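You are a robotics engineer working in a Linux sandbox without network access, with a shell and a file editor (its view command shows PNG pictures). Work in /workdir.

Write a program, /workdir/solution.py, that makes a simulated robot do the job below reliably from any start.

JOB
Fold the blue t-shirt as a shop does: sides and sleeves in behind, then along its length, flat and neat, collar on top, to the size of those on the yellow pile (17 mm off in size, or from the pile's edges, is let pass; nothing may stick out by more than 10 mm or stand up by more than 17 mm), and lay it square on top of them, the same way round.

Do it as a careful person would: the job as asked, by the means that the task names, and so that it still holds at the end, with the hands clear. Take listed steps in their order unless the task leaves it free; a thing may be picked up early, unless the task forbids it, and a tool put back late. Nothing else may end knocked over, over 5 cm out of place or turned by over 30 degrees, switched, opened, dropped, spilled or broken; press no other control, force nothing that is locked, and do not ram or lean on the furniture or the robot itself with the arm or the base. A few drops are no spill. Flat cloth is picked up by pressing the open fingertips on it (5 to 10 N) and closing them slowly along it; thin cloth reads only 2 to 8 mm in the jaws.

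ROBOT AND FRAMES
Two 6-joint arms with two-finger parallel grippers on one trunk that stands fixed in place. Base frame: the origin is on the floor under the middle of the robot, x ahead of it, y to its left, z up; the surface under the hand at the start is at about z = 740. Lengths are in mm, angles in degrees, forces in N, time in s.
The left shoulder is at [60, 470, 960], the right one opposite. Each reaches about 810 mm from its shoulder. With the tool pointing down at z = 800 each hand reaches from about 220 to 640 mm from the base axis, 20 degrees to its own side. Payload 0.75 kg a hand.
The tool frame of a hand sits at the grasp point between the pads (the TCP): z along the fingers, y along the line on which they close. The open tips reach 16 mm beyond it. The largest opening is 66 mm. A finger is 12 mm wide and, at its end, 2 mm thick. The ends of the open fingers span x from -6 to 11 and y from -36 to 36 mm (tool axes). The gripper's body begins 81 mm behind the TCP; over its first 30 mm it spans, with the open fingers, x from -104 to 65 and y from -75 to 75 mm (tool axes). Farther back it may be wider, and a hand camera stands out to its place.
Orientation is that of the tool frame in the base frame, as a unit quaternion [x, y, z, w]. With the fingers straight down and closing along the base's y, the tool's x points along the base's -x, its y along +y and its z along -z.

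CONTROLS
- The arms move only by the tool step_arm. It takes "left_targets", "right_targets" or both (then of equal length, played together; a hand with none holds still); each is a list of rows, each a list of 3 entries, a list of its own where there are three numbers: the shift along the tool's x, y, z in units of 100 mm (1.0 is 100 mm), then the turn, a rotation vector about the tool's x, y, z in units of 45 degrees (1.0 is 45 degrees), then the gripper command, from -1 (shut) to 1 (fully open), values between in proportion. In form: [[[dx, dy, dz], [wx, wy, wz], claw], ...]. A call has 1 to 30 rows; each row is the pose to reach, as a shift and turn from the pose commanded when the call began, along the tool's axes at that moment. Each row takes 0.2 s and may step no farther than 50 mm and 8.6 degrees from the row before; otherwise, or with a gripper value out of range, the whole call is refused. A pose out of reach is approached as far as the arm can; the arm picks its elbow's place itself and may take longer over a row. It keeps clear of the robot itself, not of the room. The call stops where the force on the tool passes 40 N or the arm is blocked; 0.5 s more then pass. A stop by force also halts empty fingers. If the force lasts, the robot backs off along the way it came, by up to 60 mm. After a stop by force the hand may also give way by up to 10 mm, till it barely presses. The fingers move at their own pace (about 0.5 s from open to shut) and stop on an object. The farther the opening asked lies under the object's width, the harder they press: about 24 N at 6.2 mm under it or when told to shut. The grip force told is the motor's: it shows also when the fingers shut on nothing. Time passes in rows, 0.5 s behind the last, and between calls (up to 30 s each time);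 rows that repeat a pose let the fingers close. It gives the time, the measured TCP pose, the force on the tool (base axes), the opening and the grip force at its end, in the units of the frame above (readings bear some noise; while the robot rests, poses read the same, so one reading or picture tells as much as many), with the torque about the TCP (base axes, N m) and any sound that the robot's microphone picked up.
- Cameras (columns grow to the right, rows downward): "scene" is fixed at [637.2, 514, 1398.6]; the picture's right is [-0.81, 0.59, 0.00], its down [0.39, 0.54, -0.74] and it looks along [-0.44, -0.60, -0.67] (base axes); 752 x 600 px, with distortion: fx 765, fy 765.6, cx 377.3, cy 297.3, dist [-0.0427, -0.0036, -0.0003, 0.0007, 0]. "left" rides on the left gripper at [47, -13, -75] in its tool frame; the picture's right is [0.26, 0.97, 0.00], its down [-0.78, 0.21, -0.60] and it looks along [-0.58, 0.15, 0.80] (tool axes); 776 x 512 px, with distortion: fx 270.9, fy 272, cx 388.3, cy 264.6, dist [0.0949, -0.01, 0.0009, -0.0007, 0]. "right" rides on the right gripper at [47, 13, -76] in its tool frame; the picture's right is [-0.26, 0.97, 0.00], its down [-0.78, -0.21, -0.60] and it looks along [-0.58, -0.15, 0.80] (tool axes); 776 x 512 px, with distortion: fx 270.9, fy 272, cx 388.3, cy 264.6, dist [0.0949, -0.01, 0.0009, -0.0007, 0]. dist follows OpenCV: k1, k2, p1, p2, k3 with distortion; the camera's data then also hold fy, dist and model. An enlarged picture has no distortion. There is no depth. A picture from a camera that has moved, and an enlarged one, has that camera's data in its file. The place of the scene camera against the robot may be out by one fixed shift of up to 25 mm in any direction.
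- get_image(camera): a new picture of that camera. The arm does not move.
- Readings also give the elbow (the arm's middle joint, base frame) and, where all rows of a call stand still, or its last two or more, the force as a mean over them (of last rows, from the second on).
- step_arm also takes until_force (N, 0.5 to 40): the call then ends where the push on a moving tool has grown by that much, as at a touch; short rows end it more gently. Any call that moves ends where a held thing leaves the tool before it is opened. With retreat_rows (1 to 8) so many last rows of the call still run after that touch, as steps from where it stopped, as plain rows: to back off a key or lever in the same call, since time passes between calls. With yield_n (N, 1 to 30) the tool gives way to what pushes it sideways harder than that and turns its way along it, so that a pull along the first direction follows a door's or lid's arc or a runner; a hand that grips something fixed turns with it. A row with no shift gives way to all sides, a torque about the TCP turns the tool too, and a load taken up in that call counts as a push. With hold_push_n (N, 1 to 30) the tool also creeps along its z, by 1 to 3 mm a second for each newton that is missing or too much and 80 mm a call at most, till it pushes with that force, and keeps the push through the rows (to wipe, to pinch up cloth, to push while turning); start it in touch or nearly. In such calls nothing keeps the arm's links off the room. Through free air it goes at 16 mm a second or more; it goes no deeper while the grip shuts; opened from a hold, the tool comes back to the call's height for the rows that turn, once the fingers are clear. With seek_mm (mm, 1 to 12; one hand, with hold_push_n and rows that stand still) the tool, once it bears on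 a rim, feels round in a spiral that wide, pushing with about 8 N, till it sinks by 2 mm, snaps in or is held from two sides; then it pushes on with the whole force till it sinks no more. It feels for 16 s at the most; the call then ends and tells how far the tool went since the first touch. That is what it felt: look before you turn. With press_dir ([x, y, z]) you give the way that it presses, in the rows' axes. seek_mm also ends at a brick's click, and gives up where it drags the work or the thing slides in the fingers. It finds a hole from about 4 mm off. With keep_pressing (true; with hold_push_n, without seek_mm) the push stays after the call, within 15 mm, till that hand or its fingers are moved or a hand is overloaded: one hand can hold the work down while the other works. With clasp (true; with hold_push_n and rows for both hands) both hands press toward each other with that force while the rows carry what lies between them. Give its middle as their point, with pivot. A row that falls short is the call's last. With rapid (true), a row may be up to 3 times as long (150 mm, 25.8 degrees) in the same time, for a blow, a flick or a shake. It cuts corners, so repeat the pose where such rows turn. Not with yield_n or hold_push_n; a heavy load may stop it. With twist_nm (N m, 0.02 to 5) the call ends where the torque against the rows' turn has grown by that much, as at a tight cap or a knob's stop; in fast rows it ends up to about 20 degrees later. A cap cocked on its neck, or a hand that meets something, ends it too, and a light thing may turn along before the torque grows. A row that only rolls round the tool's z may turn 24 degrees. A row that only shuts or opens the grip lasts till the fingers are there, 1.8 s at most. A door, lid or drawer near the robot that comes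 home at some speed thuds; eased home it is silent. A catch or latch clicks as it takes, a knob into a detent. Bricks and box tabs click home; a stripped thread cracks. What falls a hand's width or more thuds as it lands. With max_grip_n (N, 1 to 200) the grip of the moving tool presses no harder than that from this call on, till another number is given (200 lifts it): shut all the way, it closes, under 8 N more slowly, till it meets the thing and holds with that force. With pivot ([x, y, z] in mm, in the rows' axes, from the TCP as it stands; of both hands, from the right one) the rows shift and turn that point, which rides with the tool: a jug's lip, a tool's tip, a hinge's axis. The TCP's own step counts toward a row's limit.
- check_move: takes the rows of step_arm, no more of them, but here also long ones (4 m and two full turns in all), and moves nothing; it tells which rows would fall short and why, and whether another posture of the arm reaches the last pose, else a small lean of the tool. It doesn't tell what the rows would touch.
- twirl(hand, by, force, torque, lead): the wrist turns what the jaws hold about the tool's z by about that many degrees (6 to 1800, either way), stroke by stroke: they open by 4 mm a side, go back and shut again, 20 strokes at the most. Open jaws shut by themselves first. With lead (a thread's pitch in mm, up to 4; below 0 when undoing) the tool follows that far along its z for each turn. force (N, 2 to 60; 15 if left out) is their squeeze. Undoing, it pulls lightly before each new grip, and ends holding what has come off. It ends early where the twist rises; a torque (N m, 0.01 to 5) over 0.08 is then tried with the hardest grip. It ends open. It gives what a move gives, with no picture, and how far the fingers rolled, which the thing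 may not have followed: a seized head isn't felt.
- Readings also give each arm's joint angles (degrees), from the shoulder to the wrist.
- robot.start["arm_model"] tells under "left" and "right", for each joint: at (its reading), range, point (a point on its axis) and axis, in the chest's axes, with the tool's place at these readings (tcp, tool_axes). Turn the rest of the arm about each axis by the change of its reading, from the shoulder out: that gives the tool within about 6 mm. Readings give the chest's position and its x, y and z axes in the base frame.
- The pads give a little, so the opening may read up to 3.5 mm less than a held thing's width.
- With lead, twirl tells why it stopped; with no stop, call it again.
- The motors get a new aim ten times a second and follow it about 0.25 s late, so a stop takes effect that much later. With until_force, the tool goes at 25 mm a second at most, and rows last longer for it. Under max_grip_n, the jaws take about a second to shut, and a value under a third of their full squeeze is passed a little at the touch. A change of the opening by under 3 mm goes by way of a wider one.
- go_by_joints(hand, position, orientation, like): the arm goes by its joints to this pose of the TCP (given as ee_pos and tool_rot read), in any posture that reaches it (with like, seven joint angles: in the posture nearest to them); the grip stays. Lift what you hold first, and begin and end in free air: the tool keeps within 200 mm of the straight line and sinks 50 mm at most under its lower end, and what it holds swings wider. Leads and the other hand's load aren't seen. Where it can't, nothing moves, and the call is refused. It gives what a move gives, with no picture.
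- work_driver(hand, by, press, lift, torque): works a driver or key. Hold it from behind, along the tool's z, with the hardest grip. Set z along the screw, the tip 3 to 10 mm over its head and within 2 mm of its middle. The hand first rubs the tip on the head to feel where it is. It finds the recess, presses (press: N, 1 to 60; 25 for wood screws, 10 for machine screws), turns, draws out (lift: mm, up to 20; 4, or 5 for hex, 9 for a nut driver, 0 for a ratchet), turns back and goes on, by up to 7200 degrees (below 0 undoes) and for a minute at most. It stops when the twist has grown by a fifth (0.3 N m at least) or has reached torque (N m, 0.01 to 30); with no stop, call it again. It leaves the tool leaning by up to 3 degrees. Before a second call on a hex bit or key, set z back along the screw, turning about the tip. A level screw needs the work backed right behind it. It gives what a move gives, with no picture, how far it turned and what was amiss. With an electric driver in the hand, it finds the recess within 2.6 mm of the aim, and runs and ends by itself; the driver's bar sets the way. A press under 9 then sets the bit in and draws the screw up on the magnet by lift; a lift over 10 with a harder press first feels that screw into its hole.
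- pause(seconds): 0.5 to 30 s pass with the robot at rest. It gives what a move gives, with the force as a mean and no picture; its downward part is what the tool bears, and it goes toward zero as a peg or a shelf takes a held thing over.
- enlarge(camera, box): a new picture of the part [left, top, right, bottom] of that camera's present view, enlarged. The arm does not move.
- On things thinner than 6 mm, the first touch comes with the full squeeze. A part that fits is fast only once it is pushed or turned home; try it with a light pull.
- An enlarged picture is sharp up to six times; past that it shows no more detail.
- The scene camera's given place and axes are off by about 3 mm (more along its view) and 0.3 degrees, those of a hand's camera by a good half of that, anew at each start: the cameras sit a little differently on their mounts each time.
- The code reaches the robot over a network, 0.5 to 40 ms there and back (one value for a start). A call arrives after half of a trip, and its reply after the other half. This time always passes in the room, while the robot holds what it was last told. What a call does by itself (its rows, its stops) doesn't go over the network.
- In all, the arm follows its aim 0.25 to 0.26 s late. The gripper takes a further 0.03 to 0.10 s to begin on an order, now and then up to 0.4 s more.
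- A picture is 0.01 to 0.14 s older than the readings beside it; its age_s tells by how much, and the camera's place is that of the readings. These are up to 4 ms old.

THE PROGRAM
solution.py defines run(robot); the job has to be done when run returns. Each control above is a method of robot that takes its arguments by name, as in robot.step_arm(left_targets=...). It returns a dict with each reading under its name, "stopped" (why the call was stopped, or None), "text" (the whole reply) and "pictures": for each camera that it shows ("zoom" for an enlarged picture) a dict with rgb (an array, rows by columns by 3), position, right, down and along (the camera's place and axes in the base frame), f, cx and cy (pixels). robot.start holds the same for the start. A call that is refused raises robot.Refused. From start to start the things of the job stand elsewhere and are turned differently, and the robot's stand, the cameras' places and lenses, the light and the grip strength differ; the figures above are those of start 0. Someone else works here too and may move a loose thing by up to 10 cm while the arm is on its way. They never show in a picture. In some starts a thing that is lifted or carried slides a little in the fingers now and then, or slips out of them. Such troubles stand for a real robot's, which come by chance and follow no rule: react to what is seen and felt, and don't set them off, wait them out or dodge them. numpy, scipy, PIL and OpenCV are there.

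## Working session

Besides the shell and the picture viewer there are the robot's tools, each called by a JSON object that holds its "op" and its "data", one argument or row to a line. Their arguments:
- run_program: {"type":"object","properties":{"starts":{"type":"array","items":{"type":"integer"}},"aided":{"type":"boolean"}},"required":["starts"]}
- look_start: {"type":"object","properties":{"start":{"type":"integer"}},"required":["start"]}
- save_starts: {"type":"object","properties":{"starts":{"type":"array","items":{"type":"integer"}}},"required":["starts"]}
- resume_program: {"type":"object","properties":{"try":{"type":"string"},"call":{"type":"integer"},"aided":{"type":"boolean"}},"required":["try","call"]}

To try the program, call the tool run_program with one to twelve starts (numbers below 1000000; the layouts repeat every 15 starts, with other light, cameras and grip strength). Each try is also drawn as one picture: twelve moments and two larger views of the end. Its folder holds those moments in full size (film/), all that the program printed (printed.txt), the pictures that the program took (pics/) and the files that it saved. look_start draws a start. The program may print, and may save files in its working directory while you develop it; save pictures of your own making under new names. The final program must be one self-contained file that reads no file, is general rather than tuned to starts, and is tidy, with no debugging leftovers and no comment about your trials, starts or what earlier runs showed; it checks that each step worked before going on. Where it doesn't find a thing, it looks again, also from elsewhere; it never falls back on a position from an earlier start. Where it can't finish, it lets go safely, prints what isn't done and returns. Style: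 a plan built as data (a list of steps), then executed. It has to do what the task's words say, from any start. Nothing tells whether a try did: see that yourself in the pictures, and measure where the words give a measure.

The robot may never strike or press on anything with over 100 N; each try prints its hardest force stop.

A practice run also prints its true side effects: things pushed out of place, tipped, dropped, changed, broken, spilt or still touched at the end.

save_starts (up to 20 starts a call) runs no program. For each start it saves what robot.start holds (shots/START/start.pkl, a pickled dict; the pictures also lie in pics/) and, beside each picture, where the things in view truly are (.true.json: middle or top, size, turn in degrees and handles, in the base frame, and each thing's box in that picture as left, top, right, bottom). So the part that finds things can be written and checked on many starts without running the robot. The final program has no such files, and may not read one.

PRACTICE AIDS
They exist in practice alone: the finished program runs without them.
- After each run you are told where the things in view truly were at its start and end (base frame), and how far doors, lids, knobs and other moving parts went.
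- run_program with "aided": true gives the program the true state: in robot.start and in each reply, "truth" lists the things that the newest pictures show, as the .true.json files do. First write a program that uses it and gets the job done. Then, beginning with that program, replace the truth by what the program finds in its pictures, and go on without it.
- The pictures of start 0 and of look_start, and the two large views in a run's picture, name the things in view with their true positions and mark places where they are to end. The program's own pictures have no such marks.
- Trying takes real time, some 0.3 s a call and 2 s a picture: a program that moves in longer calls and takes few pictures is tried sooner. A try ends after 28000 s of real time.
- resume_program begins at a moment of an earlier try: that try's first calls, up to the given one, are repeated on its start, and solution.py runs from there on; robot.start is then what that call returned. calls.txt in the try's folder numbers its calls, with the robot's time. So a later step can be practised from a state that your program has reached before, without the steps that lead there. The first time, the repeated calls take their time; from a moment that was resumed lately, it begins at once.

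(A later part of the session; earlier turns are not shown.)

View /workdir/view/a.png

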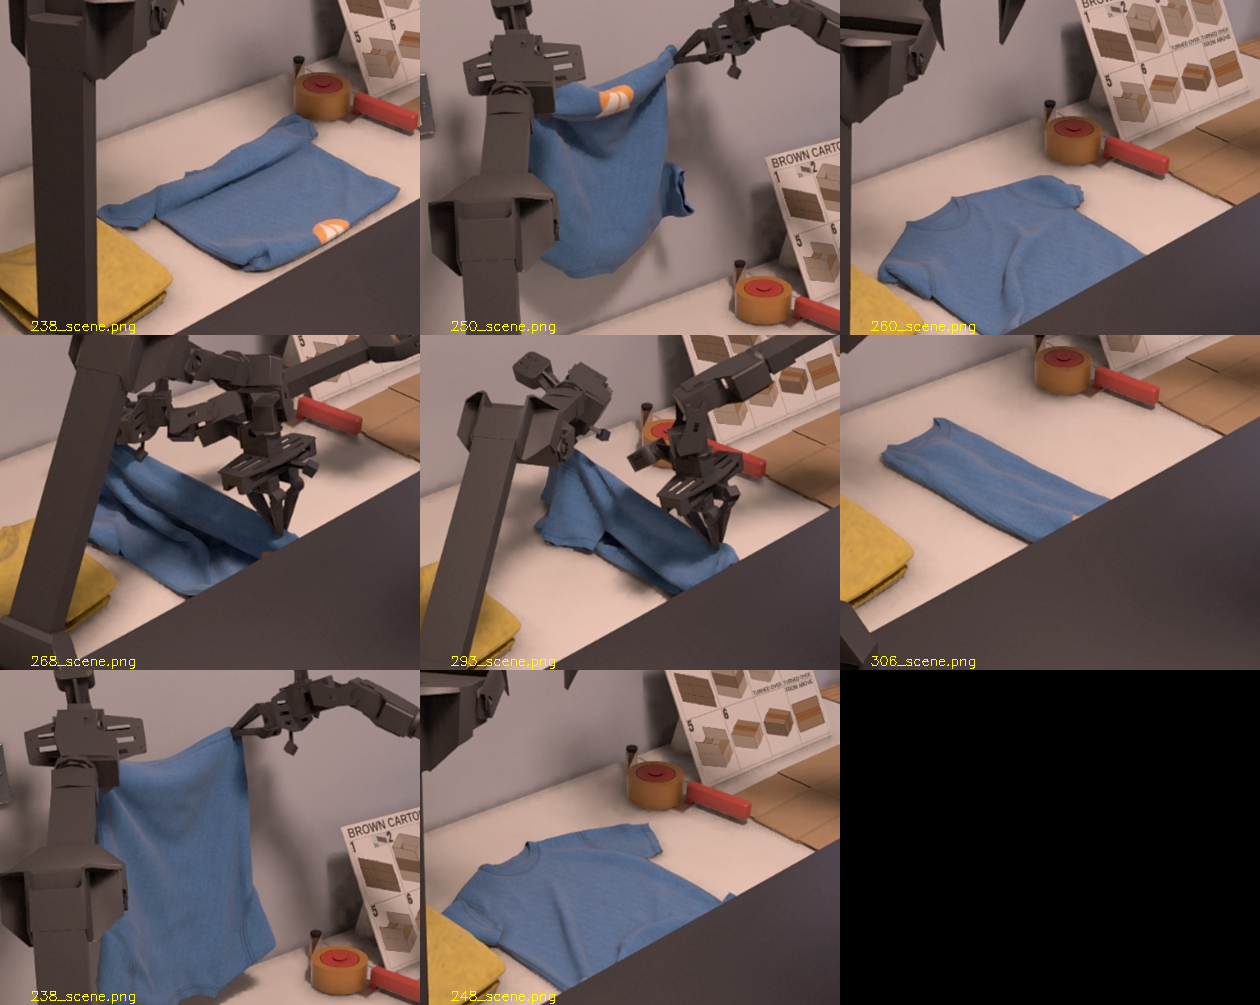

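```bash
cd /workdir; wc -l src/*.py; cat dev/p.py; cat src/a_geometry.py src/b_arms.py
```

```text
  192 src/a_geometry.py
  175 src/b_arms.py
  266 src/c_vision.py
  193 src/d_skills.py
  341 src/e_steps.py
   70 src/f_plan.py
 1237 total
P.update(lay=[(632,385),(546,352),(406,235),(284,110),(214,16)])
P.update(dh=88, wh=152, ws=172, drag=4)
P.update(L1=226, h=180, end=-196)
P.update(ha=7, hb=11, hs=12)
"""Fold the blue t-shirt and lay it on the yellow pile. Lengths in mm, angles in degrees."""
import itertools
import re

import cv2
import numpy as np
from scipy import ndimage
from scipy.spatial.transform import Rotation, Slerp
import json, pickle, time  #dbg
LOG = open('log.txt', 'w')  #dbg
np.set_printoptions(precision=1, suppress=True, linewidth=200)  #dbg
def log(*a): print(__import__('re').sub(r'(\.\d)\d+', r'\1', ' '.join(map(str, a)).replace('np.float64', '')) if a[0] != '  look' else ' '.join(map(str, a)), file=LOG, flush=True)  #dbg

HANDS = ("left", "right")
OTHER = {"left": "right", "right": "left"}
SIDE = {"left": 1, "right": -1}
SHOULDER = {hand: np.array([60.0, 470.0 * SIDE[hand], 960.0]) for hand in HANDS}
MIRROR = {"left": np.array([-1, 1, 1, -1, 1, -1]), "right": np.ones(6)}
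UPPER_ARM, FOREARM, HAND_LENGTH, ELBOW_KINK = 305.9, 300.0, 199.7, 11.3
FINGERS_DOWN = np.diag([-1.0, 1.0, -1.0])
OPEN, SHUT = 66.0, 0.0
GRIPPER_BODY = np.array([*itertools.product((-36, 36), (-76, 76), (-81, -111)),
                         *itertools.product((-104, 65), (-30, 30), (-81, -111))], float)
FINGERTIP, GRIP_DEPTH = 16.0, 12.0
PACKET = np.array([226.0, 186.0])
PILE_HEIGHT = 42.0
P = {}  #dbg
TABLE, STAND_FACE, STAND_TOP = 740.0, 190.0, 835.0
UP = np.array([0.0, 0.0, 1.0])


class Setback(Exception):
    """A step did not give what the next one needs."""


class OutOfReach(Setback):
    """The arm could not follow its rows."""


# ---------------------------------------------------------------- geometry

def wrap(angle, period=360):
    return (angle + period / 2) % period - period / 2


def heading(angle):
    return np.array([np.cos(np.radians(angle)), np.sin(np.radians(angle))])


def angle_of(vector):
    return float(np.degrees(np.arctan2(vector[1], vector[0])))


def length(vector):
    return float(np.linalg.norm(vector))


def at(point, z):
    return np.array([point[0], point[1], z], float)


def about(axis, angle):
    """Rotation about the x (0), y (1) or z (2) axis."""
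    c, s = heading(angle)
    i, j = (axis + 1) % 3, (axis + 2) % 3
    matrix = np.eye(3)
    matrix[i, i], matrix[i, j], matrix[j, i], matrix[j, j] = c, -s, s, c
    return matrix


def turn_between(first, second):
    return float(np.degrees(np.arccos(np.clip((np.trace(first.T @ second) - 1) / 2, -1, 1))))


def tool(yaw=0.0, lean=0.0, toward=None):
    """Fingers down and turned by yaw, then leaned so that the tips point to the bearing toward."""
    toward = yaw if toward is None else toward
    return about(2, toward) @ about(1, -lean) @ about(2, yaw - toward) @ FINGERS_DOWN


def sideways(hand, ahead, yaw, lean):
    """Fingers pointing in at a strip of cloth from the hand's own side."""
    return tool(ahead - SIDE[hand] * yaw, lean)


def bearing(hand, point):
    return angle_of(np.asarray(point)[:2] - SHOULDER[hand][:2])


def links(q):
    """The frames of an arm's six links."""
    angles = (q[0], q[1] + ELBOW_KINK - 90, q[2] - ELBOW_KINK, q[3], q[4], q[5])
    return list(itertools.accumulate(map(about, (2, 1, 1, 0, 1, 0), angles), np.matmul))


def joint_axes(q):
    return np.array([frame[:, axis] for frame, axis in zip(links(q), (2, 1, 1, 0, 1, 0))])


def forward(hand, q):
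    _, upper, fore, _, _, last = links(q)
    point = SHOULDER[hand] + UPPER_ARM * upper[:, 0] + FOREARM * fore[:, 0] + HAND_LENGTH * last[:, 0]
    return point, np.column_stack([-last[:, 2], last[:, 1], last[:, 0]])


def stretch(hand, point, axes):
    """Distance from the shoulder to the wrist."""
    return length(point - HAND_LENGTH * axes[:, 2] - SHOULDER[hand])


def inverse(hand, point, axes, roll=0.0):
    """Joint angles for a tool pose, with the forearm's roll nearest to the given one."""
    wrist = point - HAND_LENGTH * axes[:, 2] - SHOULDER[hand]
    d = min(length(wrist), UPPER_ARM + FOREARM - 1)
    rise = angle_of((length(wrist[:2]), wrist[2]))
    rise += np.degrees(np.arccos((UPPER_ARM ** 2 + d ** 2 - FOREARM ** 2) / (2 * UPPER_ARM * d)))
    bend = np.degrees(np.arccos((d ** 2 - UPPER_ARM ** 2 - FOREARM ** 2) / (2 * UPPER_ARM * FOREARM)))
    fore = about(2, angle_of(wrist)) @ about(1, bend - rise)
    m = fore.T @ np.column_stack([axes[:, 2], axes[:, 1], -axes[:, 0]])
    q4, q5 = angle_of((-m[2, 0], m[1, 0])), angle_of((m[0, 0], length(m[1:, 0])))
    if abs(wrap(q4 - roll)) > 90:
        q4, q5 = wrap(q4 + 180), -q5
    rest = (about(0, q4) @ about(1, q5)).T @ m
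    return np.array([angle_of(wrist), 90 - ELBOW_KINK - rise, bend + ELBOW_KINK, q4, q5, angle_of(rest[1:, 1])])


def roll_limit(q):
    """A nearly straight wrist tilts sideways only by spinning the forearm; this much of that is allowed."""
    bent, sideways = np.abs(q[4] * heading(q[3]))
    return 3 * bent + 6 * max(0.0, sideways - 15)


def with_roll(hand, point, q, roll):
    """Joint angles near q with the given roll of the forearm: the tool stays on the point and tilts a little."""
    excess = wrap(q[3] - roll)
    q = np.r_[q[:3], roll, q[4] * heading(excess)[0], wrap(q[5] + excess)]
    for _ in range(5 if excess else 0):
        q[:3] = inverse(hand, point, forward(hand, q)[1])[:3]
    return q


def easy_inverse(hand, point, axes):
    q = inverse(hand, point, axes)
    return with_roll(hand, point, q, np.clip(q[3], -roll_limit(q), roll_limit(q)))


def joint_path(hand, start, poses):
    """Joint angles along tool poses; the wrist turns over only where it cannot keep its usual posture."""
    path = [start] + [easy_inverse(hand, *pose) for pose in poses]
    if np.abs(np.diff(path, axis=0)[:, 3:]).max() < 45:
        return path
    path = [start]
    for point, axes in poses:
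        last = path[-1]
        q = inverse(hand, point, axes, last[3])
        roll = last[3] + wrap(q[3] - last[3]) * q[4] ** 2 / (q[4] ** 2 + 8 ** 2)
        q = with_roll(hand, point, q, np.clip(roll, -165, 165))
        path.append(np.r_[q[:5], np.clip(last[5] + wrap(q[5] - last[5]), -165, 165)])
    return path


def reaches(hand, point, axes, limit=570.0):
    body = point + GRIPPER_BODY @ axes.T
    if not 170 < stretch(hand, point, axes) < limit or np.any((body[:, 0] < STAND_FACE) & (body[:, 2] < STAND_TOP)):
        return False
    q = inverse(hand, point, axes)
    return -98 < q[1] < 69 and abs(q[3]) < min(80, roll_limit(q) + 1) and -98 < q[4] < 119 and abs(q[5]) < 165


def leaned(hand, point, axes, least=0, limit=570.0):
    """The given tool axes, leaned away from the shoulder, and swivelled if need be, no more than it takes to reach."""
    frame = about(2, bearing(hand, point))
    for swivel, lean in itertools.product((0, 12, -12, 24, -24, 36, -36), range(least, 100, 2)):
        tilted = frame @ about(1, -lean) @ frame.T @ about(2, swivel) @ axes
        if reaches(hand, point, tilted, min(596, limit + max(0, lean - 40) * 0.6)):
            return tilted
    raise Setback(f"the {hand} hand does not reach {np.round(point)}")


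def pinch_axes(hand, tips, closing=None, slack=0.7):
    """Tool axes that put both fingertips level on a spot, closing as nearly as may be along the given bearing."""
    natural = bearing(hand, tips)
    wanted = natural if closing is None else natural + wrap(closing - 90 - natural, 180)
    choices = sorted(itertools.product(range(-90, 91, 5), range(-12, 53, 4)), key=lambda c: abs(c[0]) + slack * abs(c[1]))
    for limit in (560, 585):
        for swivel, lean in choices:
            axes = tool(wanted + swivel, lean)
            point = tips - FINGERTIP * axes[:, 2]
            if reaches(hand, point - 8 * UP, axes, limit) and reaches(hand, point + 70 * UP, axes, limit + 10):
                return axes
    raise Setback(f"the {hand} hand cannot pinch at {np.round(tips)}")


# ---------------------------------------------------------------- motion

class Arms:
    """Both arms, moved in true poses: the joints' zero errors are taken out of aims and readings."""

    ROW_TIME, ROW_SHIFT, ROW_TURN = 0.2, 46.0, 7.8

    def __init__(self, robot):
        self.robot = robot
        self.reading = robot.start
        self.zero = {hand: np.zeros(6) for hand in HANDS}
        self.sent = {hand: self.read_joints(hand) for hand in HANDS}
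        self.jaws = {hand: OPEN for hand in HANDS}
        self.adrift = set(HANDS)
        self.truth = None; self.t0 = time.time()  #dbg

    def read_joints(self, hand):
        return np.delete(self.reading[hand + "_joint angles"], 2) * MIRROR[hand]

    def read_pose(self, hand):
        axes = Rotation.from_quat(self.reading[hand + "_tool_rot"]).as_matrix()
        return np.array(self.reading[hand + "_ee_pos"], float), axes

    def pose(self, hand):
        return forward(hand, self.read_joints(hand) + self.zero[hand])

    def place(self, hand):
        return self.pose(hand)[0]

    def aim(self, hand):
        return forward(hand, self.sent[hand] + self.zero[hand])

    def lift_force(self, hand):
        return self.reading[hand + "_ft_force"][2]

    def holds(self, hand):
        return self.jaws[hand] == SHUT and self.reading[hand + "_width"] > 0.7

    def command(self, control, **arguments):
        try:
            self.reading = control(**arguments)
        except self.robot.Refused as refusal:
            raise Setback(f"the robot refused a move: {refusal}") from refusal

    def go_by_joints(self, hand, q):
        point, axes = forward(hand, q)
        self.command(self.robot.go_by_joints, hand=hand, position=point.tolist(),
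                     orientation=Rotation.from_matrix(axes).as_quat().tolist(),
                     like=np.insert(q * MIRROR[hand], 2, 0).tolist())
        self.sent[hand] = q
        if length(self.place(hand) - self.aim(hand)[0]) > 60:
            self.sent[hand] = self.read_joints(hand)
            log('go_by_joints stopped', hand, self.reading['stopped'])  #dbg
            raise Setback("a move was stopped")

    def take_aim(self, hand):
        """Make the robot's commanded pose a known one: the place where the hand stands."""
        self.sent[hand] = inverse(hand, *self.read_pose(hand), self.read_joints(hand)[3])
        self.adrift.discard(hand)
        try:
            self.go_by_joints(hand, self.sent[hand])
        except Setback:
            pass
            log('take_aim refused', hand)  #dbg

    def play(self, tracks):
        """Send rows of (true joint angles, opening) for one hand or both."""
        for first in range(0, len(next(iter(tracks.values()))), 30):
            chunk = {hand: track[first:first + 30] for hand, track in tracks.items()}
            targets = {}
            for hand, track in chunk.items():
                origin, frame = forward(hand, self.sent[hand])
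                targets[hand + "_targets"] = rows = []
                for q, jaws in track:
                    point, axes = forward(hand, q - self.zero[hand])
                    turn = Rotation.from_matrix(frame.T @ axes).as_rotvec(degrees=True)
                    rows.append([(frame.T @ (point - origin) / 100).tolist(), (turn / 45).tolist(),
                                 float(np.clip(2 * jaws / OPEN - 1, -1, 1))])
            self.command(self.robot.step_arm, **targets)
            for hand, track in chunk.items():
                self.sent[hand], self.jaws[hand] = track[-1][0] - self.zero[hand], track[-1][1]
                log('  t=%.1f r=%.0f #%d' % (self.reading['time'], time.time() - self.t0, self.robot._n), hand[0], self.aim(hand)[0].round(), 'err', self.place(hand) - self.aim(hand)[0], 'rot %.0f' % turn_between(self.pose(hand)[1], self.aim(hand)[1]), 'w', self.reading[hand + '_width'], 'F', self.reading[hand + '_ft_force'], 'q', track[-1][0].round())  #dbg
            stopped = self.reading["stopped"]
            short = [float(mm) for mm in re.findall(r"short by ([\d.]+) mm", self.reading["text"])]
            if stopped or short: log('STOP', stopped, [l for l in self.reading['text'].splitlines() if 'row' in l])  #dbg
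            if stopped or max(short, default=0) > 20:
                for hand in chunk:
                    self.take_aim(hand)
                raise Setback("a move was stopped") if stopped else OutOfReach("a move fell short")
            if short:
                self.adrift.update(chunk)

    def follow(self, paths, speed, jaws=None, rest=0, ease=True):
        """Run along finely sampled joint paths together, at about the given speed."""
        costs = []
        for hand, path in paths.items():
            poses = [forward(hand, q - self.zero[hand]) for q in path]
            costs.append([max(length(b[0] - a[0]) / min(self.ROW_SHIFT, speed * self.ROW_TIME),
                              turn_between(a[1], b[1]) / self.ROW_TURN, np.abs(v - u).max() / 16, 1e-4)
                          for a, b, u, v in zip(poses, poses[1:], path, path[1:])])
        along = np.r_[0, np.cumsum(np.max(costs, axis=0))]
        ramp = 3.0 if ease and along[-1] > 2 else 1.0
        for count in itertools.count(1):
            pace = np.minimum(1, np.minimum(np.arange(1, count + 1), np.arange(count, 0, -1)) / ramp)
            if pace.sum() >= along[-1]:
                break
        marks = np.cumsum(pace) / pace.sum()
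        tracks = {}
        for hand, path in paths.items():
            start = self.jaws[hand]
            end = start if jaws is None else jaws[hand] if isinstance(jaws, dict) else jaws
            track = [(np.array([np.interp(mark * along[-1], along, joint) for joint in np.transpose(path)]),
                      start + (end - start) * mark) for mark in marks]
            tracks[hand] = track[:-1] + [(track[-1][0], end)] * (1 + rest)
        self.play(tracks)

    def swing(self, goals, speed=240, **how):
        """Go to {hand: (point, axes)} with all joints turning evenly."""
        for hand, goal in goals.items():
            if hand in self.adrift:
                self.take_aim(hand)
            if abs(self.read_joints(hand)[3]) > 90 or abs(self.read_joints(hand)[3] - self.sent[hand][3]) > 60:
                self.go_by_joints(hand, easy_inverse(hand, *goal) - self.zero[hand])
        for last_try in (False, True):
            try:
                return self.follow({hand: np.linspace(self.sent[hand] + self.zero[hand], easy_inverse(hand, *goal), 40)
                                    for hand, goal in goals.items()}, speed, **how)
            except OutOfReach:
                if last_try:
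                    raise
                for hand, goal in goals.items():
                    self.go_by_joints(hand, easy_inverse(hand, *goal) - self.zero[hand])

    def trace(self, stations, speed=180, **how):
        """Go in straight lines through a list of {hand: (point, axes)}."""
        paths = {}
        for hand in stations[0]:
            stops, poses = [self.aim(hand)] + [station[hand] for station in stations], []
            for (p0, a0), (p1, a1) in zip(stops, stops[1:]):
                parts = np.linspace(0, 1, 21)[1:]
                poses += zip(p0 + np.outer(parts, p1 - p0), Slerp([0, 1], Rotation.from_matrix([a0, a1]))(parts).as_matrix())
            paths[hand] = joint_path(hand, self.sent[hand] + self.zero[hand], poses)
        self.follow(paths, speed, **how)

    def shifted(self, shifts):
        return {hand: (self.aim(hand)[0] + shift, self.aim(hand)[1]) for hand, shift in shifts.items()}

    def trued(self, goals):
        """Aims that make up for the joints' present lag and sag."""
        return {hand: (point + self.aim(hand)[0] - self.place(hand), axes) for hand, (point, axes) in goals.items()}

    def shift(self, shifts, speed=150, **how):
        self.trace([self.shifted(shifts)], speed, **how)

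    def settle(self, points, rounds=1):
        """Make up for the joints' friction and sag."""
        for _ in range(rounds):
            misses = {hand: point - self.place(hand) for hand, point in points.items()}
            if max(map(length, misses.values())) > 3:
                self.shift(misses)

    def look(self, hand):
        reply = self.robot.get_image(camera=hand)
        for t in reply.get('truth') or []:  #dbg
            if t['name'].startswith('blue'): self.truth = t; log('  truth', {k: t[k] for k in ('own_corners', 'neck', 'lies_open', 'top_z')})  #dbg
        log('  look', hand, self.robot._n, json.dumps([self.read_joints(hand).tolist(), self.zero[hand].round(2).tolist()]))  #dbg
        return View(reply["pictures"][hand], hand, self.read_joints(hand), self.zero[hand])

    def look_from_afar(self):
        return View(self.robot.get_image(camera="scene")["pictures"]["scene"])

def peek(arms, tag):  #dbg
    R = arms.robot.get_image(camera='scene').get('truth') or []  #dbg
    log('peek', tag, [fingertips(arms, h).round() for h in HANDS], *[[t.get(k) for k in ('own_corners', 'neck', 'top_z')] for t in R if t['name'].startswith('blue')], [(t['centre'][:2], t['yaw']) for t in R if 'yellow' in t['name'] and t['centre'][2] > 760])  #dbg
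```

```bash
cd /workdir; cat src/c_vision.py
```

```text
# ---------------------------------------------------------------- seeing

class View:
    """A picture with the camera's true pose; that of a hand camera follows from the arm's joints."""

    def __init__(self, picture, hand=None, joints=None, zero=None):
        self.hand, self.joints, self.rgb = hand, joints, picture["rgb"]
        self.lens = np.array([[picture["f"], 0, picture["cx"]], [0, picture["fy"], picture["cy"]], [0, 0, 1]])
        self.dist = np.array(picture["dist"], float)
        self.position = np.array(picture["position"], float)
        self.axes = np.column_stack([picture["right"], picture["down"], picture["along"]])
        if hand:
            point, axes = forward(hand, joints)
            self.mount = axes.T @ (self.position - point), axes.T @ self.axes
            self.locate(zero)
        self.red, self.green, self.blue = np.log(cv2.GaussianBlur(np.float32(self.rgb), (0, 0), 1) + 6).transpose(2, 0, 1)

    def locate(self, zero):
        point, axes = forward(self.hand, self.joints + zero)
        self.position, self.axes = point + axes @ self.mount[0], axes @ self.mount[1]

    def sight(self, pixels):
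        """Pixels as (x, y, 1) in the camera's axes."""
        flat = cv2.undistortPointsIter(np.reshape(pixels, (-1, 1, 2)).astype(float), self.lens, self.dist,
                                       None, None, (3, 30, 1e-7)).reshape(-1, 2)
        return np.column_stack([flat, np.ones(len(flat))])

    def rays(self, pixels):
        rays = self.sight(pixels) @ self.axes.T
        return rays / np.linalg.norm(rays, axis=1, keepdims=True)

    def unhidden(self, x, y):
        """Whether the open fingers leave this line of sight free."""
        if not self.hand:
            return True
        x = x * SIDE[self.hand]
        one = (y > -0.37 - 0.06 * x) & (x < -0.28) & (x < -0.396 - 0.58 * y)
        two = (x > 0.265 + 0.22 * y) & (y > -0.3375 + 0.45 * x)
        return ~(one | two)

    def project(self, points):
        """Columns and rows of points, and whether the picture shows them."""
        local = (points - self.position) @ self.axes
        depth = np.maximum(local[..., 2], 1e-3)
        x, y = np.clip(local[..., 0] / depth, -3, 3), np.clip(local[..., 1] / depth, -3, 3)
        k1, k2, p1, p2, _ = self.dist
        r2 = x * x + y * y
        gain = 1 + k1 * r2 + k2 * r2 * r2
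        column = (x * gain + 2 * p1 * x * y + p2 * (r2 + 2 * x * x)) * self.lens[0, 0] + self.lens[0, 2]
        row = (y * gain + p1 * (r2 + 2 * y * y) + 2 * p2 * x * y) * self.lens[1, 1] + self.lens[1, 2]
        rows, columns = self.rgb.shape[:2]
        inside = (column > 1) & (column < columns - 2) & (row > 1) & (row < rows - 2) & (r2 < 3.5)
        return column, row, inside & self.unhidden(x, y)

    def sample(self, layer, points):
        column, row, shown = self.project(points)
        return ndimage.map_coordinates(np.float32(layer), [row, column], order=1), shown

    def cloth(self):
        return grown(self.blue - self.red > 0.55, self.blue - self.red > 0.25)

    def yellow(self):
        return (np.minimum(self.red, self.green) - self.blue > 0.6) & (self.red - self.green < 0.45)

    def pile(self):
        return self.yellow() | self.cloth()

    def orange(self):
        return (self.red - self.blue > 0.6) & (self.red - self.green > 0.2)

    def straight_edges(self):
        """For each straight edge of the room, the normal of its plane through the camera, scaled by its length."""
        grey = np.log(cv2.GaussianBlur(np.float32(self.rgb).mean(2), (0, 0), 1) / 12 + 1) * 80
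        finder = cv2.createLineSegmentDetector(cv2.LSD_REFINE_STD, 0.8, 0.6, 1.0)
        found = finder.detect(np.uint8(np.clip(grey, 0, 255)))[0]
        if found is None:
            return np.zeros((0, 3))
        ends = found.reshape(-1, 2, 2)
        first, last = self.sight(ends[:, 0]), self.sight(ends[:, 1])
        keep = (np.linalg.norm(ends[:, 0] - ends[:, 1], axis=1) > 25) & self.unhidden(*((first + last) / 2).T[:2])
        first, last = (p / np.linalg.norm(p, axis=1, keepdims=True) for p in (first, last))
        return np.cross(first, last)[keep]


def grown(seed, within, least=30):
    labels, count = ndimage.label(within)
    good = np.bincount(labels[seed & within], minlength=count + 1) > least
    return good[labels]


def joint_zeros(views):
    """The joints' zero errors that make the room's edges level, upright and square to the robot."""
    edges = [view.straight_edges() for view in views]
    size = np.linalg.norm(np.vstack(edges), axis=1)

    def slants(zero):
        normals, levers = [], []
        for view, found in zip(views, edges):
            view.locate(zero)
            normals.append(found @ view.axes.T)
            levers.append(np.cross(joint_axes(view.joints + zero)[None], normals[-1][:, None]))
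        return np.vstack(normals) / size[:, None], np.radians(np.vstack(levers)) / size[:, None, None]

    normals, levers = slants(np.zeros(6))
    wrists = np.array(list(itertools.product(np.arange(-9, 9.1, 1.5), repeat=3)))
    slant = np.abs(normals + np.einsum("gj,njk->gnk", wrists, levers[:, 3:])).min(2)
    zero = np.r_[0, 0, 0, wrists[(np.exp(-(slant / 0.02) ** 2) @ size).argmax()]]
    prior = np.diag(1 / np.array([0.5, 0.5, 0.5, 3, 3, 3]) ** 2)
    for _ in range(12):
        normals, levers = slants(zero)
        each, axis = np.arange(len(size)), np.abs(normals).argmin(1)
        slant, lever = normals[each, axis], levers[each, :, axis]
        weight = np.exp(-(slant / 0.015) ** 2) / (0.008 ** 2 + (0.002 / size) ** 2)
        zero = zero - np.linalg.solve((lever.T * weight) @ lever + prior, (lever.T * weight) @ slant + prior @ zero)
    slants(zero)
    return zero


CELL = 2.0
GRID = np.stack(np.meshgrid(np.arange(170, 760, CELL), np.arange(-640, 580, CELL), indexing="ij"), -1)


def from_above(views, layer, z):
    """A layer of the pictures as a map of the level z; near and steep views count most. Unseen cells are NaN."""
    points = np.dstack([GRID, np.full(GRID.shape[:2], z)])
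    total, weights = np.zeros(GRID.shape[:2]), np.zeros(GRID.shape[:2])
    for view in views:
        value, shown = view.sample(layer(view), points)
        distance = np.linalg.norm(points - view.position, axis=-1)
        weight = shown * ((view.position[2] - z) / distance) ** 8 / distance ** 2
        total, weights = total + weight * value, weights + weight
    return total / np.where(weights > 0, weights, np.nan)


def largest(mask, least=400):
    labels, _ = ndimage.label(ndimage.binary_opening(mask, iterations=1))
    sizes = np.bincount(labels.ravel(), minlength=2)[1:]
    return ndimage.binary_fill_holes(labels == 1 + sizes.argmax()) if sizes.max() >= least else None


def shirt_map(views, z=TABLE + 6):
    mask = largest(from_above(views, View.cloth, z) > 0.5)
    if mask is None:
        raise Setback("the blue shirt is not in sight")
    return mask


class Outline:
    """A patch on the table in its own axes: along (away from the robot) and across (to the left)."""

    def __init__(self, mask, ahead=None):
        self.points = GRID[mask]
        self.turn_to(wrap(cv2.minAreaRect(np.float32(self.points))[2], 90) if ahead is None else ahead)

    def turn_to(self, ahead):
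        self.ahead, self.axes = ahead, np.array([heading(ahead), heading(ahead + 90)])
        self.local = self.points @ self.axes.T
        low, high = self.local.min(0) - CELL / 2, self.local.max(0) + CELL / 2
        self.near, self.size, self.centre = low[0], high - low, (low + high) / 2 @ self.axes

    def point(self, along, across):
        """In the base frame; along counts from the near end."""
        return np.array([self.near + along, across]) @ self.axes

    def edges(self, first, last):
        """Rows of (along, left edge, right edge)."""
        rows = [(along, self.local[np.abs(self.local[:, 0] - self.near - along) < 2.5, 1])
                for along in np.arange(first, last + 1, 4.0)]
        rows = [(along, row.max(), row.min()) for along, row in rows if len(row)]
        if not rows:
            raise Setback("the shirt is shorter than it should be")
        return np.array(rows)

    def edge(self, hand, first, last):
        return float(np.median(self.edges(first, last)[:, 1 + HANDS.index(hand)]))

    def middle(self, first, last):
        return (self.edge("left", first, last) + self.edge("right", first, last)) / 2

    def width(self, first, last):
        return self.edge("left", first, last) - self.edge("right", first, last)

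    def ends(self, across):
        """Where a lengthwise line enters and leaves the outline."""
        along = self.local[np.abs(self.local[:, 1] - across) < 3, 0] - self.near
        if not len(along):
            raise Setback("the shirt is narrower than it should be")
        return along.min(), along.max()

    def collar(self, near):
        """Across, the middle of the two points of the collar, between which the far end dips."""
        across = np.arange(self.local[:, 1].min() + 4, self.local[:, 1].max() - 4, CELL)
        far = ndimage.gaussian_filter1d([float(self.ends(each)[1]) for each in across], 1.5)
        score = sum(weight * np.interp(across + side * offset, across, far)
                    for side in (-1, 1) for offset, weight in ((0, -0.25), (22, -0.25), (48, 1), (68, -0.5)))
        return across[np.where(np.abs(across - near) < 55, score, -np.inf).argmax()]

    def straighten(self, near, far):
        """Turn the axes to the line through the middles of two stretches."""
        for _ in range(2):
            self.turn_to(self.ahead + angle_of((np.mean(far) - np.mean(near), self.middle(*far) - self.middle(*near))))
        return self.ahead


def pile_outline(views, topped=False):
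    """The yellow pile, with the blue shirt if that lies on top."""
    layer, height = (View.pile, 1.1) if topped else (View.yellow, 0.72)
    mask = largest(from_above(views, layer, TABLE + height * PILE_HEIGHT) > 0.5, 3000)
    if mask is None:
        raise Setback("the yellow pile is not in sight")
    return Outline(mask)


def outermost(points, direction, depth=6):
    """The tip of an outline in a direction."""
    reach = points @ direction
    middle = points[reach > reach.max() - depth].mean(0)
    return middle + (reach.max() - middle @ direction) * direction


def right_bound(views, start):
    """The y at which the bare table ends, going right from start."""
    warmth = from_above(views, lambda view: view.red - view.blue, TABLE + 15)
    bright = from_above(views, lambda view: view.green, TABLE + 15)
    table = np.nanmedian(warmth[bright > np.nanpercentile(bright, 70)])
    things = ndimage.binary_opening(warmth > table + 0.33, iterations=2) & (GRID[..., 0] > 250) & (GRID[..., 0] < 610)
    ys = np.r_[GRID[0, 0, 1], GRID[0, things.sum(0) > 4, 1]]
    return ys[ys < start].max()


def table_edges(views, pile):
    """The x of the table's near edge and the y of its left edge: where the brightness steps most."""
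    bright = np.nan_to_num(from_above(views, lambda view: view.green, TABLE))
    xs, ys = GRID[:, 0, 0], GRID[0, :, 1]
    rise = np.median(ndimage.gaussian_filter1d(bright, 2, 0, order=1)[:, np.abs(ys + 50) < 250], axis=1)
    fall = np.median(ndimage.gaussian_filter1d(bright, 2, 1, order=1)[np.abs(xs - 450) < 190], axis=0)
    beyond = ys > min(pile.points[:, 1].max() + 6, ys[-2])
    return xs[rise[xs < 320].argmax()], ys[beyond][fall[beyond].argmin()]


def print_area(views, mask):
    """Square millimetres of the shirt that are not blue: its front bears a print by the hem."""
    inside = ndimage.binary_erosion(cv2.fillConvexPoly(np.zeros(mask.shape, np.uint8),
                                                       cv2.convexHull(cv2.findNonZero(np.uint8(mask))), 1), iterations=2)
    orange = from_above(views, View.orange, TABLE + 6) > 0.5
    return (inside & orange & ndimage.binary_dilation(mask, iterations=12)).sum() * CELL ** 2


def hanging_cloth(views, holder):
    """Points under the holding hand that are cloth in all the views."""
    across, down = np.arange(-130, 131, 4.0), np.arange(-600, -100, 4.0)
    points = holder + np.stack(np.meshgrid(across, across, down, indexing="ij"), -1).reshape(-1, 3)
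    points = points[points[:, 2] > TABLE + 40]
    for view in views:
        value, shown = view.sample(view.cloth(), points)
        points = points[shown & (value > 0.5)]
    return points


def lowest(points):
    if len(points) < 30:
        raise Setback("no cloth is seen hanging from the hand")
    bottom = np.sort(points[:, 2])[3]
    return at(np.median(points[points[:, 2] < bottom + 13], axis=0), bottom)
```

```bash
cd /workdir; cat src/d_skills.py src/f_plan.py
```

```text
# ---------------------------------------------------------------- skills

def mirrored(hand, x, y, z):
    return np.array([x, SIDE[hand] * y, z], float)


def rest_pose(hand):
    return mirrored(hand, 330, 300, 1100), tool()


def overlook(arms, lane):
    """Pictures of the table round the lane from both hands."""
    views = []
    for x, lean in ((385, 10), (290, 0)):
        points = {hand: mirrored(hand, x, max(SIDE[hand] * lane + 170, 130), 1180) for hand in HANDS}
        arms.swing({hand: (point, leaned(hand, point, tool(-20 * SIDE[hand], lean))) for hand, point in points.items()},
                   jaws=OPEN)
        views += [arms.look(hand) for hand in HANDS]
    return views


def fingertips(arms, hand):
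    point, axes = arms.pose(hand)
    return point + FINGERTIP * axes[:, 2]


def shut(arms, hands, rows=5):
    """Close the jaws slowly; whether each hand has got cloth. A layer that pops out of them stops the move."""
    for parts in (np.linspace(1, 0, rows + 1)[1:], [0, 0]):
        try:
            arms.play({hand: [(arms.sent[hand] + arms.zero[hand], arms.jaws[hand] * part) for part in (*parts, 0)]
                       for hand in hands})
            break
        except Setback:
            continue
    return all(arms.holds(hand) for hand in hands)


def pinch(arms, grips, refine=None, press=True):
    """Pinch flat cloth. grips: {hand: (spot for the fingertips, tool axes, opening)}.

    refine(hand, view, spot) gives a better spot from a close look.
    """
    spots = {hand: np.array(grip[0], float) for hand, grip in grips.items()}
    arms.swing({hand: (spot - FINGERTIP * axes[:, 2] + 75 * UP, axes) for hand, (spot, axes, _) in grips.items()},
               jaws=OPEN)
    arms.shift({hand: -35 * UP for hand in grips}, 120)
    if refine:
        spots = {hand: at(refine(hand, arms.look(hand), spot[:2]), spot[2]) for hand, spot in spots.items()}
    misses = {hand: spots[hand] + 40 * UP - fingertips(arms, hand) for hand in grips}
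    arms.shift({hand: miss + 15 * UP for hand, miss in misses.items()}, jaws={h: g[2] for h, g in grips.items()})
    arms.shift({hand: -51 * UP for hand in grips}, 120)
    for _ in range(9 if press else 0):
        loose = [hand for hand in grips if arms.lift_force(hand) < 8 or fingertips(arms, hand)[2] > spots[hand][2] + 20]
        if not loose:
            break
        arms.shift({hand: -4 * UP for hand in loose})
    log('pinch miss', {h: fingertips(arms, h) - spots[h] for h in grips})  #dbg
    return shut(arms, list(grips))


def let_go(arms, hands, opening=28):
    """Open a little and draw the fingers straight back, then up."""
    arms.shift({hand: 2 * UP for hand in hands}, 5, jaws=opening, ease=False)
    back = {hand: -35 * arms.aim(hand)[1][:, 2] for hand in hands}
    back = {hand: way if reaches(hand, arms.aim(hand)[0] + way, arms.aim(hand)[1], 605) else way / 4 + 25 * UP
            for hand, way in back.items()}
    arms.trace([arms.shifted(back), arms.shifted({hand: 2 * back[hand] + 40 * UP for hand in hands})], 150)


def check_hold(arms, hands=HANDS):
    if not all(arms.holds(hand) for hand in hands):
        raise Setback("the cloth slipped out of the fingers")


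def abreast(x, y, z, spacing, yaw, least=0):
    """Poses of both hands side by side, turned towards each other by yaw."""
    points = {hand: np.array([x, y + SIDE[hand] * spacing / 2, z]) for hand in HANDS}
    return {hand: (point, leaned(hand, point, tool(-yaw * SIDE[hand]), least)) for hand, point in points.items()}


def carrying(hand, grip, upright, limit=570):
    """The pose that holds pinched cloth at a point, leaned no more than needed."""
    axes = leaned(hand, grip - GRIP_DEPTH * upright[:, 2] / 2, upright, 0, limit)
    return grip - GRIP_DEPTH * axes[:, 2], axes


def level_pose(hand, point, lean=80):
    return point, tool(bearing(hand, point), lean)


def hang(arms, holder):
    """Hold the shirt up high by one hand, the other out of its way."""
    free = OTHER[holder]
    arms.swing({holder: level_pose(holder, mirrored(holder, 420, 20, 1390), 86),
                free: level_pose(free, mirrored(free, 400, 290, 1020), 70)},
               jaws={holder: SHUT, free: OPEN}, rest=4)
    check_hold(arms, [holder])


def grab_lowest(arms, holder, depth):
    """Take the hanging shirt's lowest tip with the free hand; gives the length of cloth between the hands."""
    hand = OTHER[holder]

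    def before(target):
        point, axes = level_pose(hand, target)
        return point - 140 * axes[:, 2] - 10 * UP, axes

    arms.swing({hand: before(at(arms.place(holder), 925))}, jaws=OPEN)
    for _ in range(3):
        top, front = arms.place(holder), arms.look(hand)
        points = hanging_cloth([front], top)
        tip = lowest(points[np.abs((points - top)[:, :2] @ heading(bearing(hand, top))) < 12])
        if tip[2] < 955 or top[2] < 1180:
            break
        arms.swing({holder: level_pose(holder, at(top, max(1170, top[2] + 915 - tip[2])))}, 150, rest=2)
    aside = at(tip + mirrored(hand, 10, 240, 0), max(tip[2], 850) + 65)
    arms.swing({hand: (aside, tool(bearing(hand, aside) - 38 * SIDE[hand], 78))})
    side = arms.look(hand)
    tip = lowest(hanging_cloth([front, side], top))
    log('tip', tip)  #dbg
    if tip[2] < 845:
        raise Setback("the tip hangs too low to be taken")
    arms.swing({hand: before(tip + 22 * UP)}, jaws=OPEN)
    tip = lowest(hanging_cloth([side, arms.look(hand)], top))
    log('tip', tip)  #dbg
    axes = arms.aim(hand)[1]
    target = tip + 22 * UP + depth * axes[:, 2] + arms.aim(hand)[0] - arms.place(hand)
    arms.trace([{hand: (target - 70 * axes[:, 2], axes)}, {hand: (target, axes)}], 130)
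    if shut(arms, [hand], 3):
        return length(arms.place(hand) - top)
    arms.shift({hand: -110 * axes[:, 2]}, jaws=OPEN)
    return None


def closer_tip(outward, inside, radius=36):
    """A refine for pinch: the spot that lies by the vector inside from the tip of the cloth that points outward."""
    def refine(hand, view, spot):
        direction = heading(outward[hand])
        span = np.arange(-radius, radius + 1.0)
        offsets = np.stack(np.meshgrid(span, span), -1).reshape(-1, 2)
        points = spot - inside[hand] + offsets[np.linalg.norm(offsets, axis=1) < radius]
        value, _ = view.sample(view.cloth(), np.column_stack([points, np.full(len(points), TABLE + 5)]))
        if (value > 0.5).sum() < 40:
            return spot
        log('closer', hand, outermost(points[value > 0.5], direction) + inside[hand] - spot)  #dbg
        return outermost(points[value > 0.5], direction) + inside[hand]
    return refine



def held(tips, axes):
    return tips - FINGERTIP * axes[:, 2], axes


def view_pile(arms, near):
    """Pictures of the pile from above its near corners."""
    views = []
    for aside in (-75, 45):
        point = np.array([np.clip(near[0] - 70, 300, 440), near[1] + aside, 1140])
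        arms.swing({"left": (point, leaned("left", point, tool()))}, jaws=OPEN)
        views.append(arms.look("left"))
    return views


def pushing_pose(start, end, normal):
    """A hand, its tool axes and its opening for a push along the table from start to end."""
    choices = itertools.product(HANDS, range(-90, 91, 15), (30, 38, 46, 20, 10, 0, -10, -20))
    for hand, swivel, lean in sorted(choices, key=lambda choice: abs(choice[1]) + abs(choice[2] - 30) - 2 * min(choice[2], 0)):
        natural = bearing(hand, start)
        axes = tool(natural + wrap(normal + swivel - natural, 180), lean, normal + swivel)
        if all(reaches(hand, *held(at(point, TABLE + height), axes), 580) for point in (start, end) for height in (5, 60)):
            return hand, axes, 12 if swivel else OPEN
    raise Setback("no hand can push the pile")


def push_pile(arms, centre, shift):
    """Slide the pile along x or y with the spread fingertips at its foot; it turns to lie square against both."""
    way = angle_of(shift)
    touch = centre - heading(way) * (PACKET / 2 + 8)
    start, end = touch - 24 * heading(way), touch + shift + 5 * heading(way) + (10 * (shift[0] < -1), 0)
    start[0] = max(start[0], STAND_FACE + 24)
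    hand, axes, opening = pushing_pose(start, end, way)
    arms.swing({OTHER[hand]: rest_pose(OTHER[hand]), hand: carrying(hand, at(start, TABLE + 150), axes)}, jaws=opening)
    arms.trace([{hand: held(at(start, TABLE + 38), axes)}], 120)
    arms.shift({hand: at(start, TABLE + 13) - fingertips(arms, hand)}, 60)
    peek(arms, 'push')  #dbg
    arms.shift({hand: at(end - start, 0)}, 50)
    log('pushed', hand, axes[:, 2], opening, fingertips(arms, hand), end)  #dbg
    arms.trace([arms.shifted({hand: at(-18 * heading(way), 10)}),
                {hand: carrying(hand, at(end - 22 * heading(way), TABLE + 150), axes)}], 120)
    arms.swing({hand: rest_pose(hand)}, jaws=OPEN)

# ---------------------------------------------------------------- plan

PLAN = [
    ("find the joints' errors, the pile and the free part of the table", calibrate),
    ("make room for folding", make_room),
    ("pick the shirt up", pick_up),
    ("hold it by a hem corner and the opposite sleeve", take_diagonal),
    ("hold it by both sleeves", take_sleeves),
    ("spread the hem out", lay_by_sleeves),
    ("hold it by both hem corners", take_hem),
    ("lay it flat, front up", lay_flat),
    ("fold the right side and sleeve in behind", tuck_right),
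    ("fold the left side and sleeve in behind", tuck_left),
    ("bring the pile within reach of both hands", draw_pile_near),
    ("fold it along its length and lay it on the pile", lay_on_pile),
    ("slide the pile back to its place", put_pile_back),
]
MOST_STEPS = 90


def release(job, hands):
    arms = job.arms
    arms.shift({hand: 0 * UP for hand in hands}, jaws=OPEN, rest=2)
    low = [hand for hand in hands if arms.place(hand)[2] < 900]
    if low:
        arms.trace([{hand: carrying(hand, at(arms.place(hand), 920), arms.aim(hand)[1]) for hand in low}])
    arms.swing({hand: rest_pose(hand) for hand in hands})


def recover(job):
    """After a setback: let go of the shirt, but for one hand, and give the step to go on with."""
    arms = job.arms
    holding = [hand for hand in HANDS if arms.holds(hand)][:1]
    release(job, [hand for hand in HANDS if hand not in holding])
    if job.pile is None:
        return calibrate
    if not holding:
        return make_room
    job.holder, job.held_by_tip = holding[0], False
    if job.pile.centre[1] > 235:
        lift(job, job.holder)
        return take_diagonal
    put_down(job)
    return make_room


def run(robot):
    job = Job(robot)
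    actions = [action for _, action in PLAN]
    index, action = 0, calibrate
    if 'RESUME' in globals(): index = RESUME(job, actions); action = actions[index]  #dbg
    for _ in range(MOST_STEPS):
        log('=====', action.__name__, 'call', robot._n, 't', job.arms.reading.get('time'))  #dbg
        pickle.dump(({k: (vars(v) if k in ('pile', 'strip') and v else v) for k, v in vars(job).items() if k != 'arms'}, dict({k: getattr(job.arms, k) for k in ('zero', 'sent', 'jaws')}, reading={k: v for k, v in job.arms.reading.items() if k != 'pictures'}), action.__name__), open('state_%d.pkl' % robot._n, 'wb'))  #dbg
        if action.__name__ in globals().get('STOP_AT', ()) or job.arms.reading.get('time', 0) > globals().get('T_MAX', 1e9): return  #dbg
        try:
            again = action(job)
        except Setback as setback:
            print(f"{PLAN[index][0]}: {setback}")
            log('SETBACK', setback); peek(job.arms, 'setback')  #dbg
            job.setbacks = getattr(job, 'setbacks', 0) + 1  #dbg
            if job.setbacks > globals().get('SETBACKS', 0) or index >= globals().get('NO_RETRY', 99): return  #dbg
            action = recover
            continue
        index = actions.index(again) if again else index + 1
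        if index == len(PLAN):
            log('===== end call', robot._n)  #dbg
            return
        action = actions[index]
```

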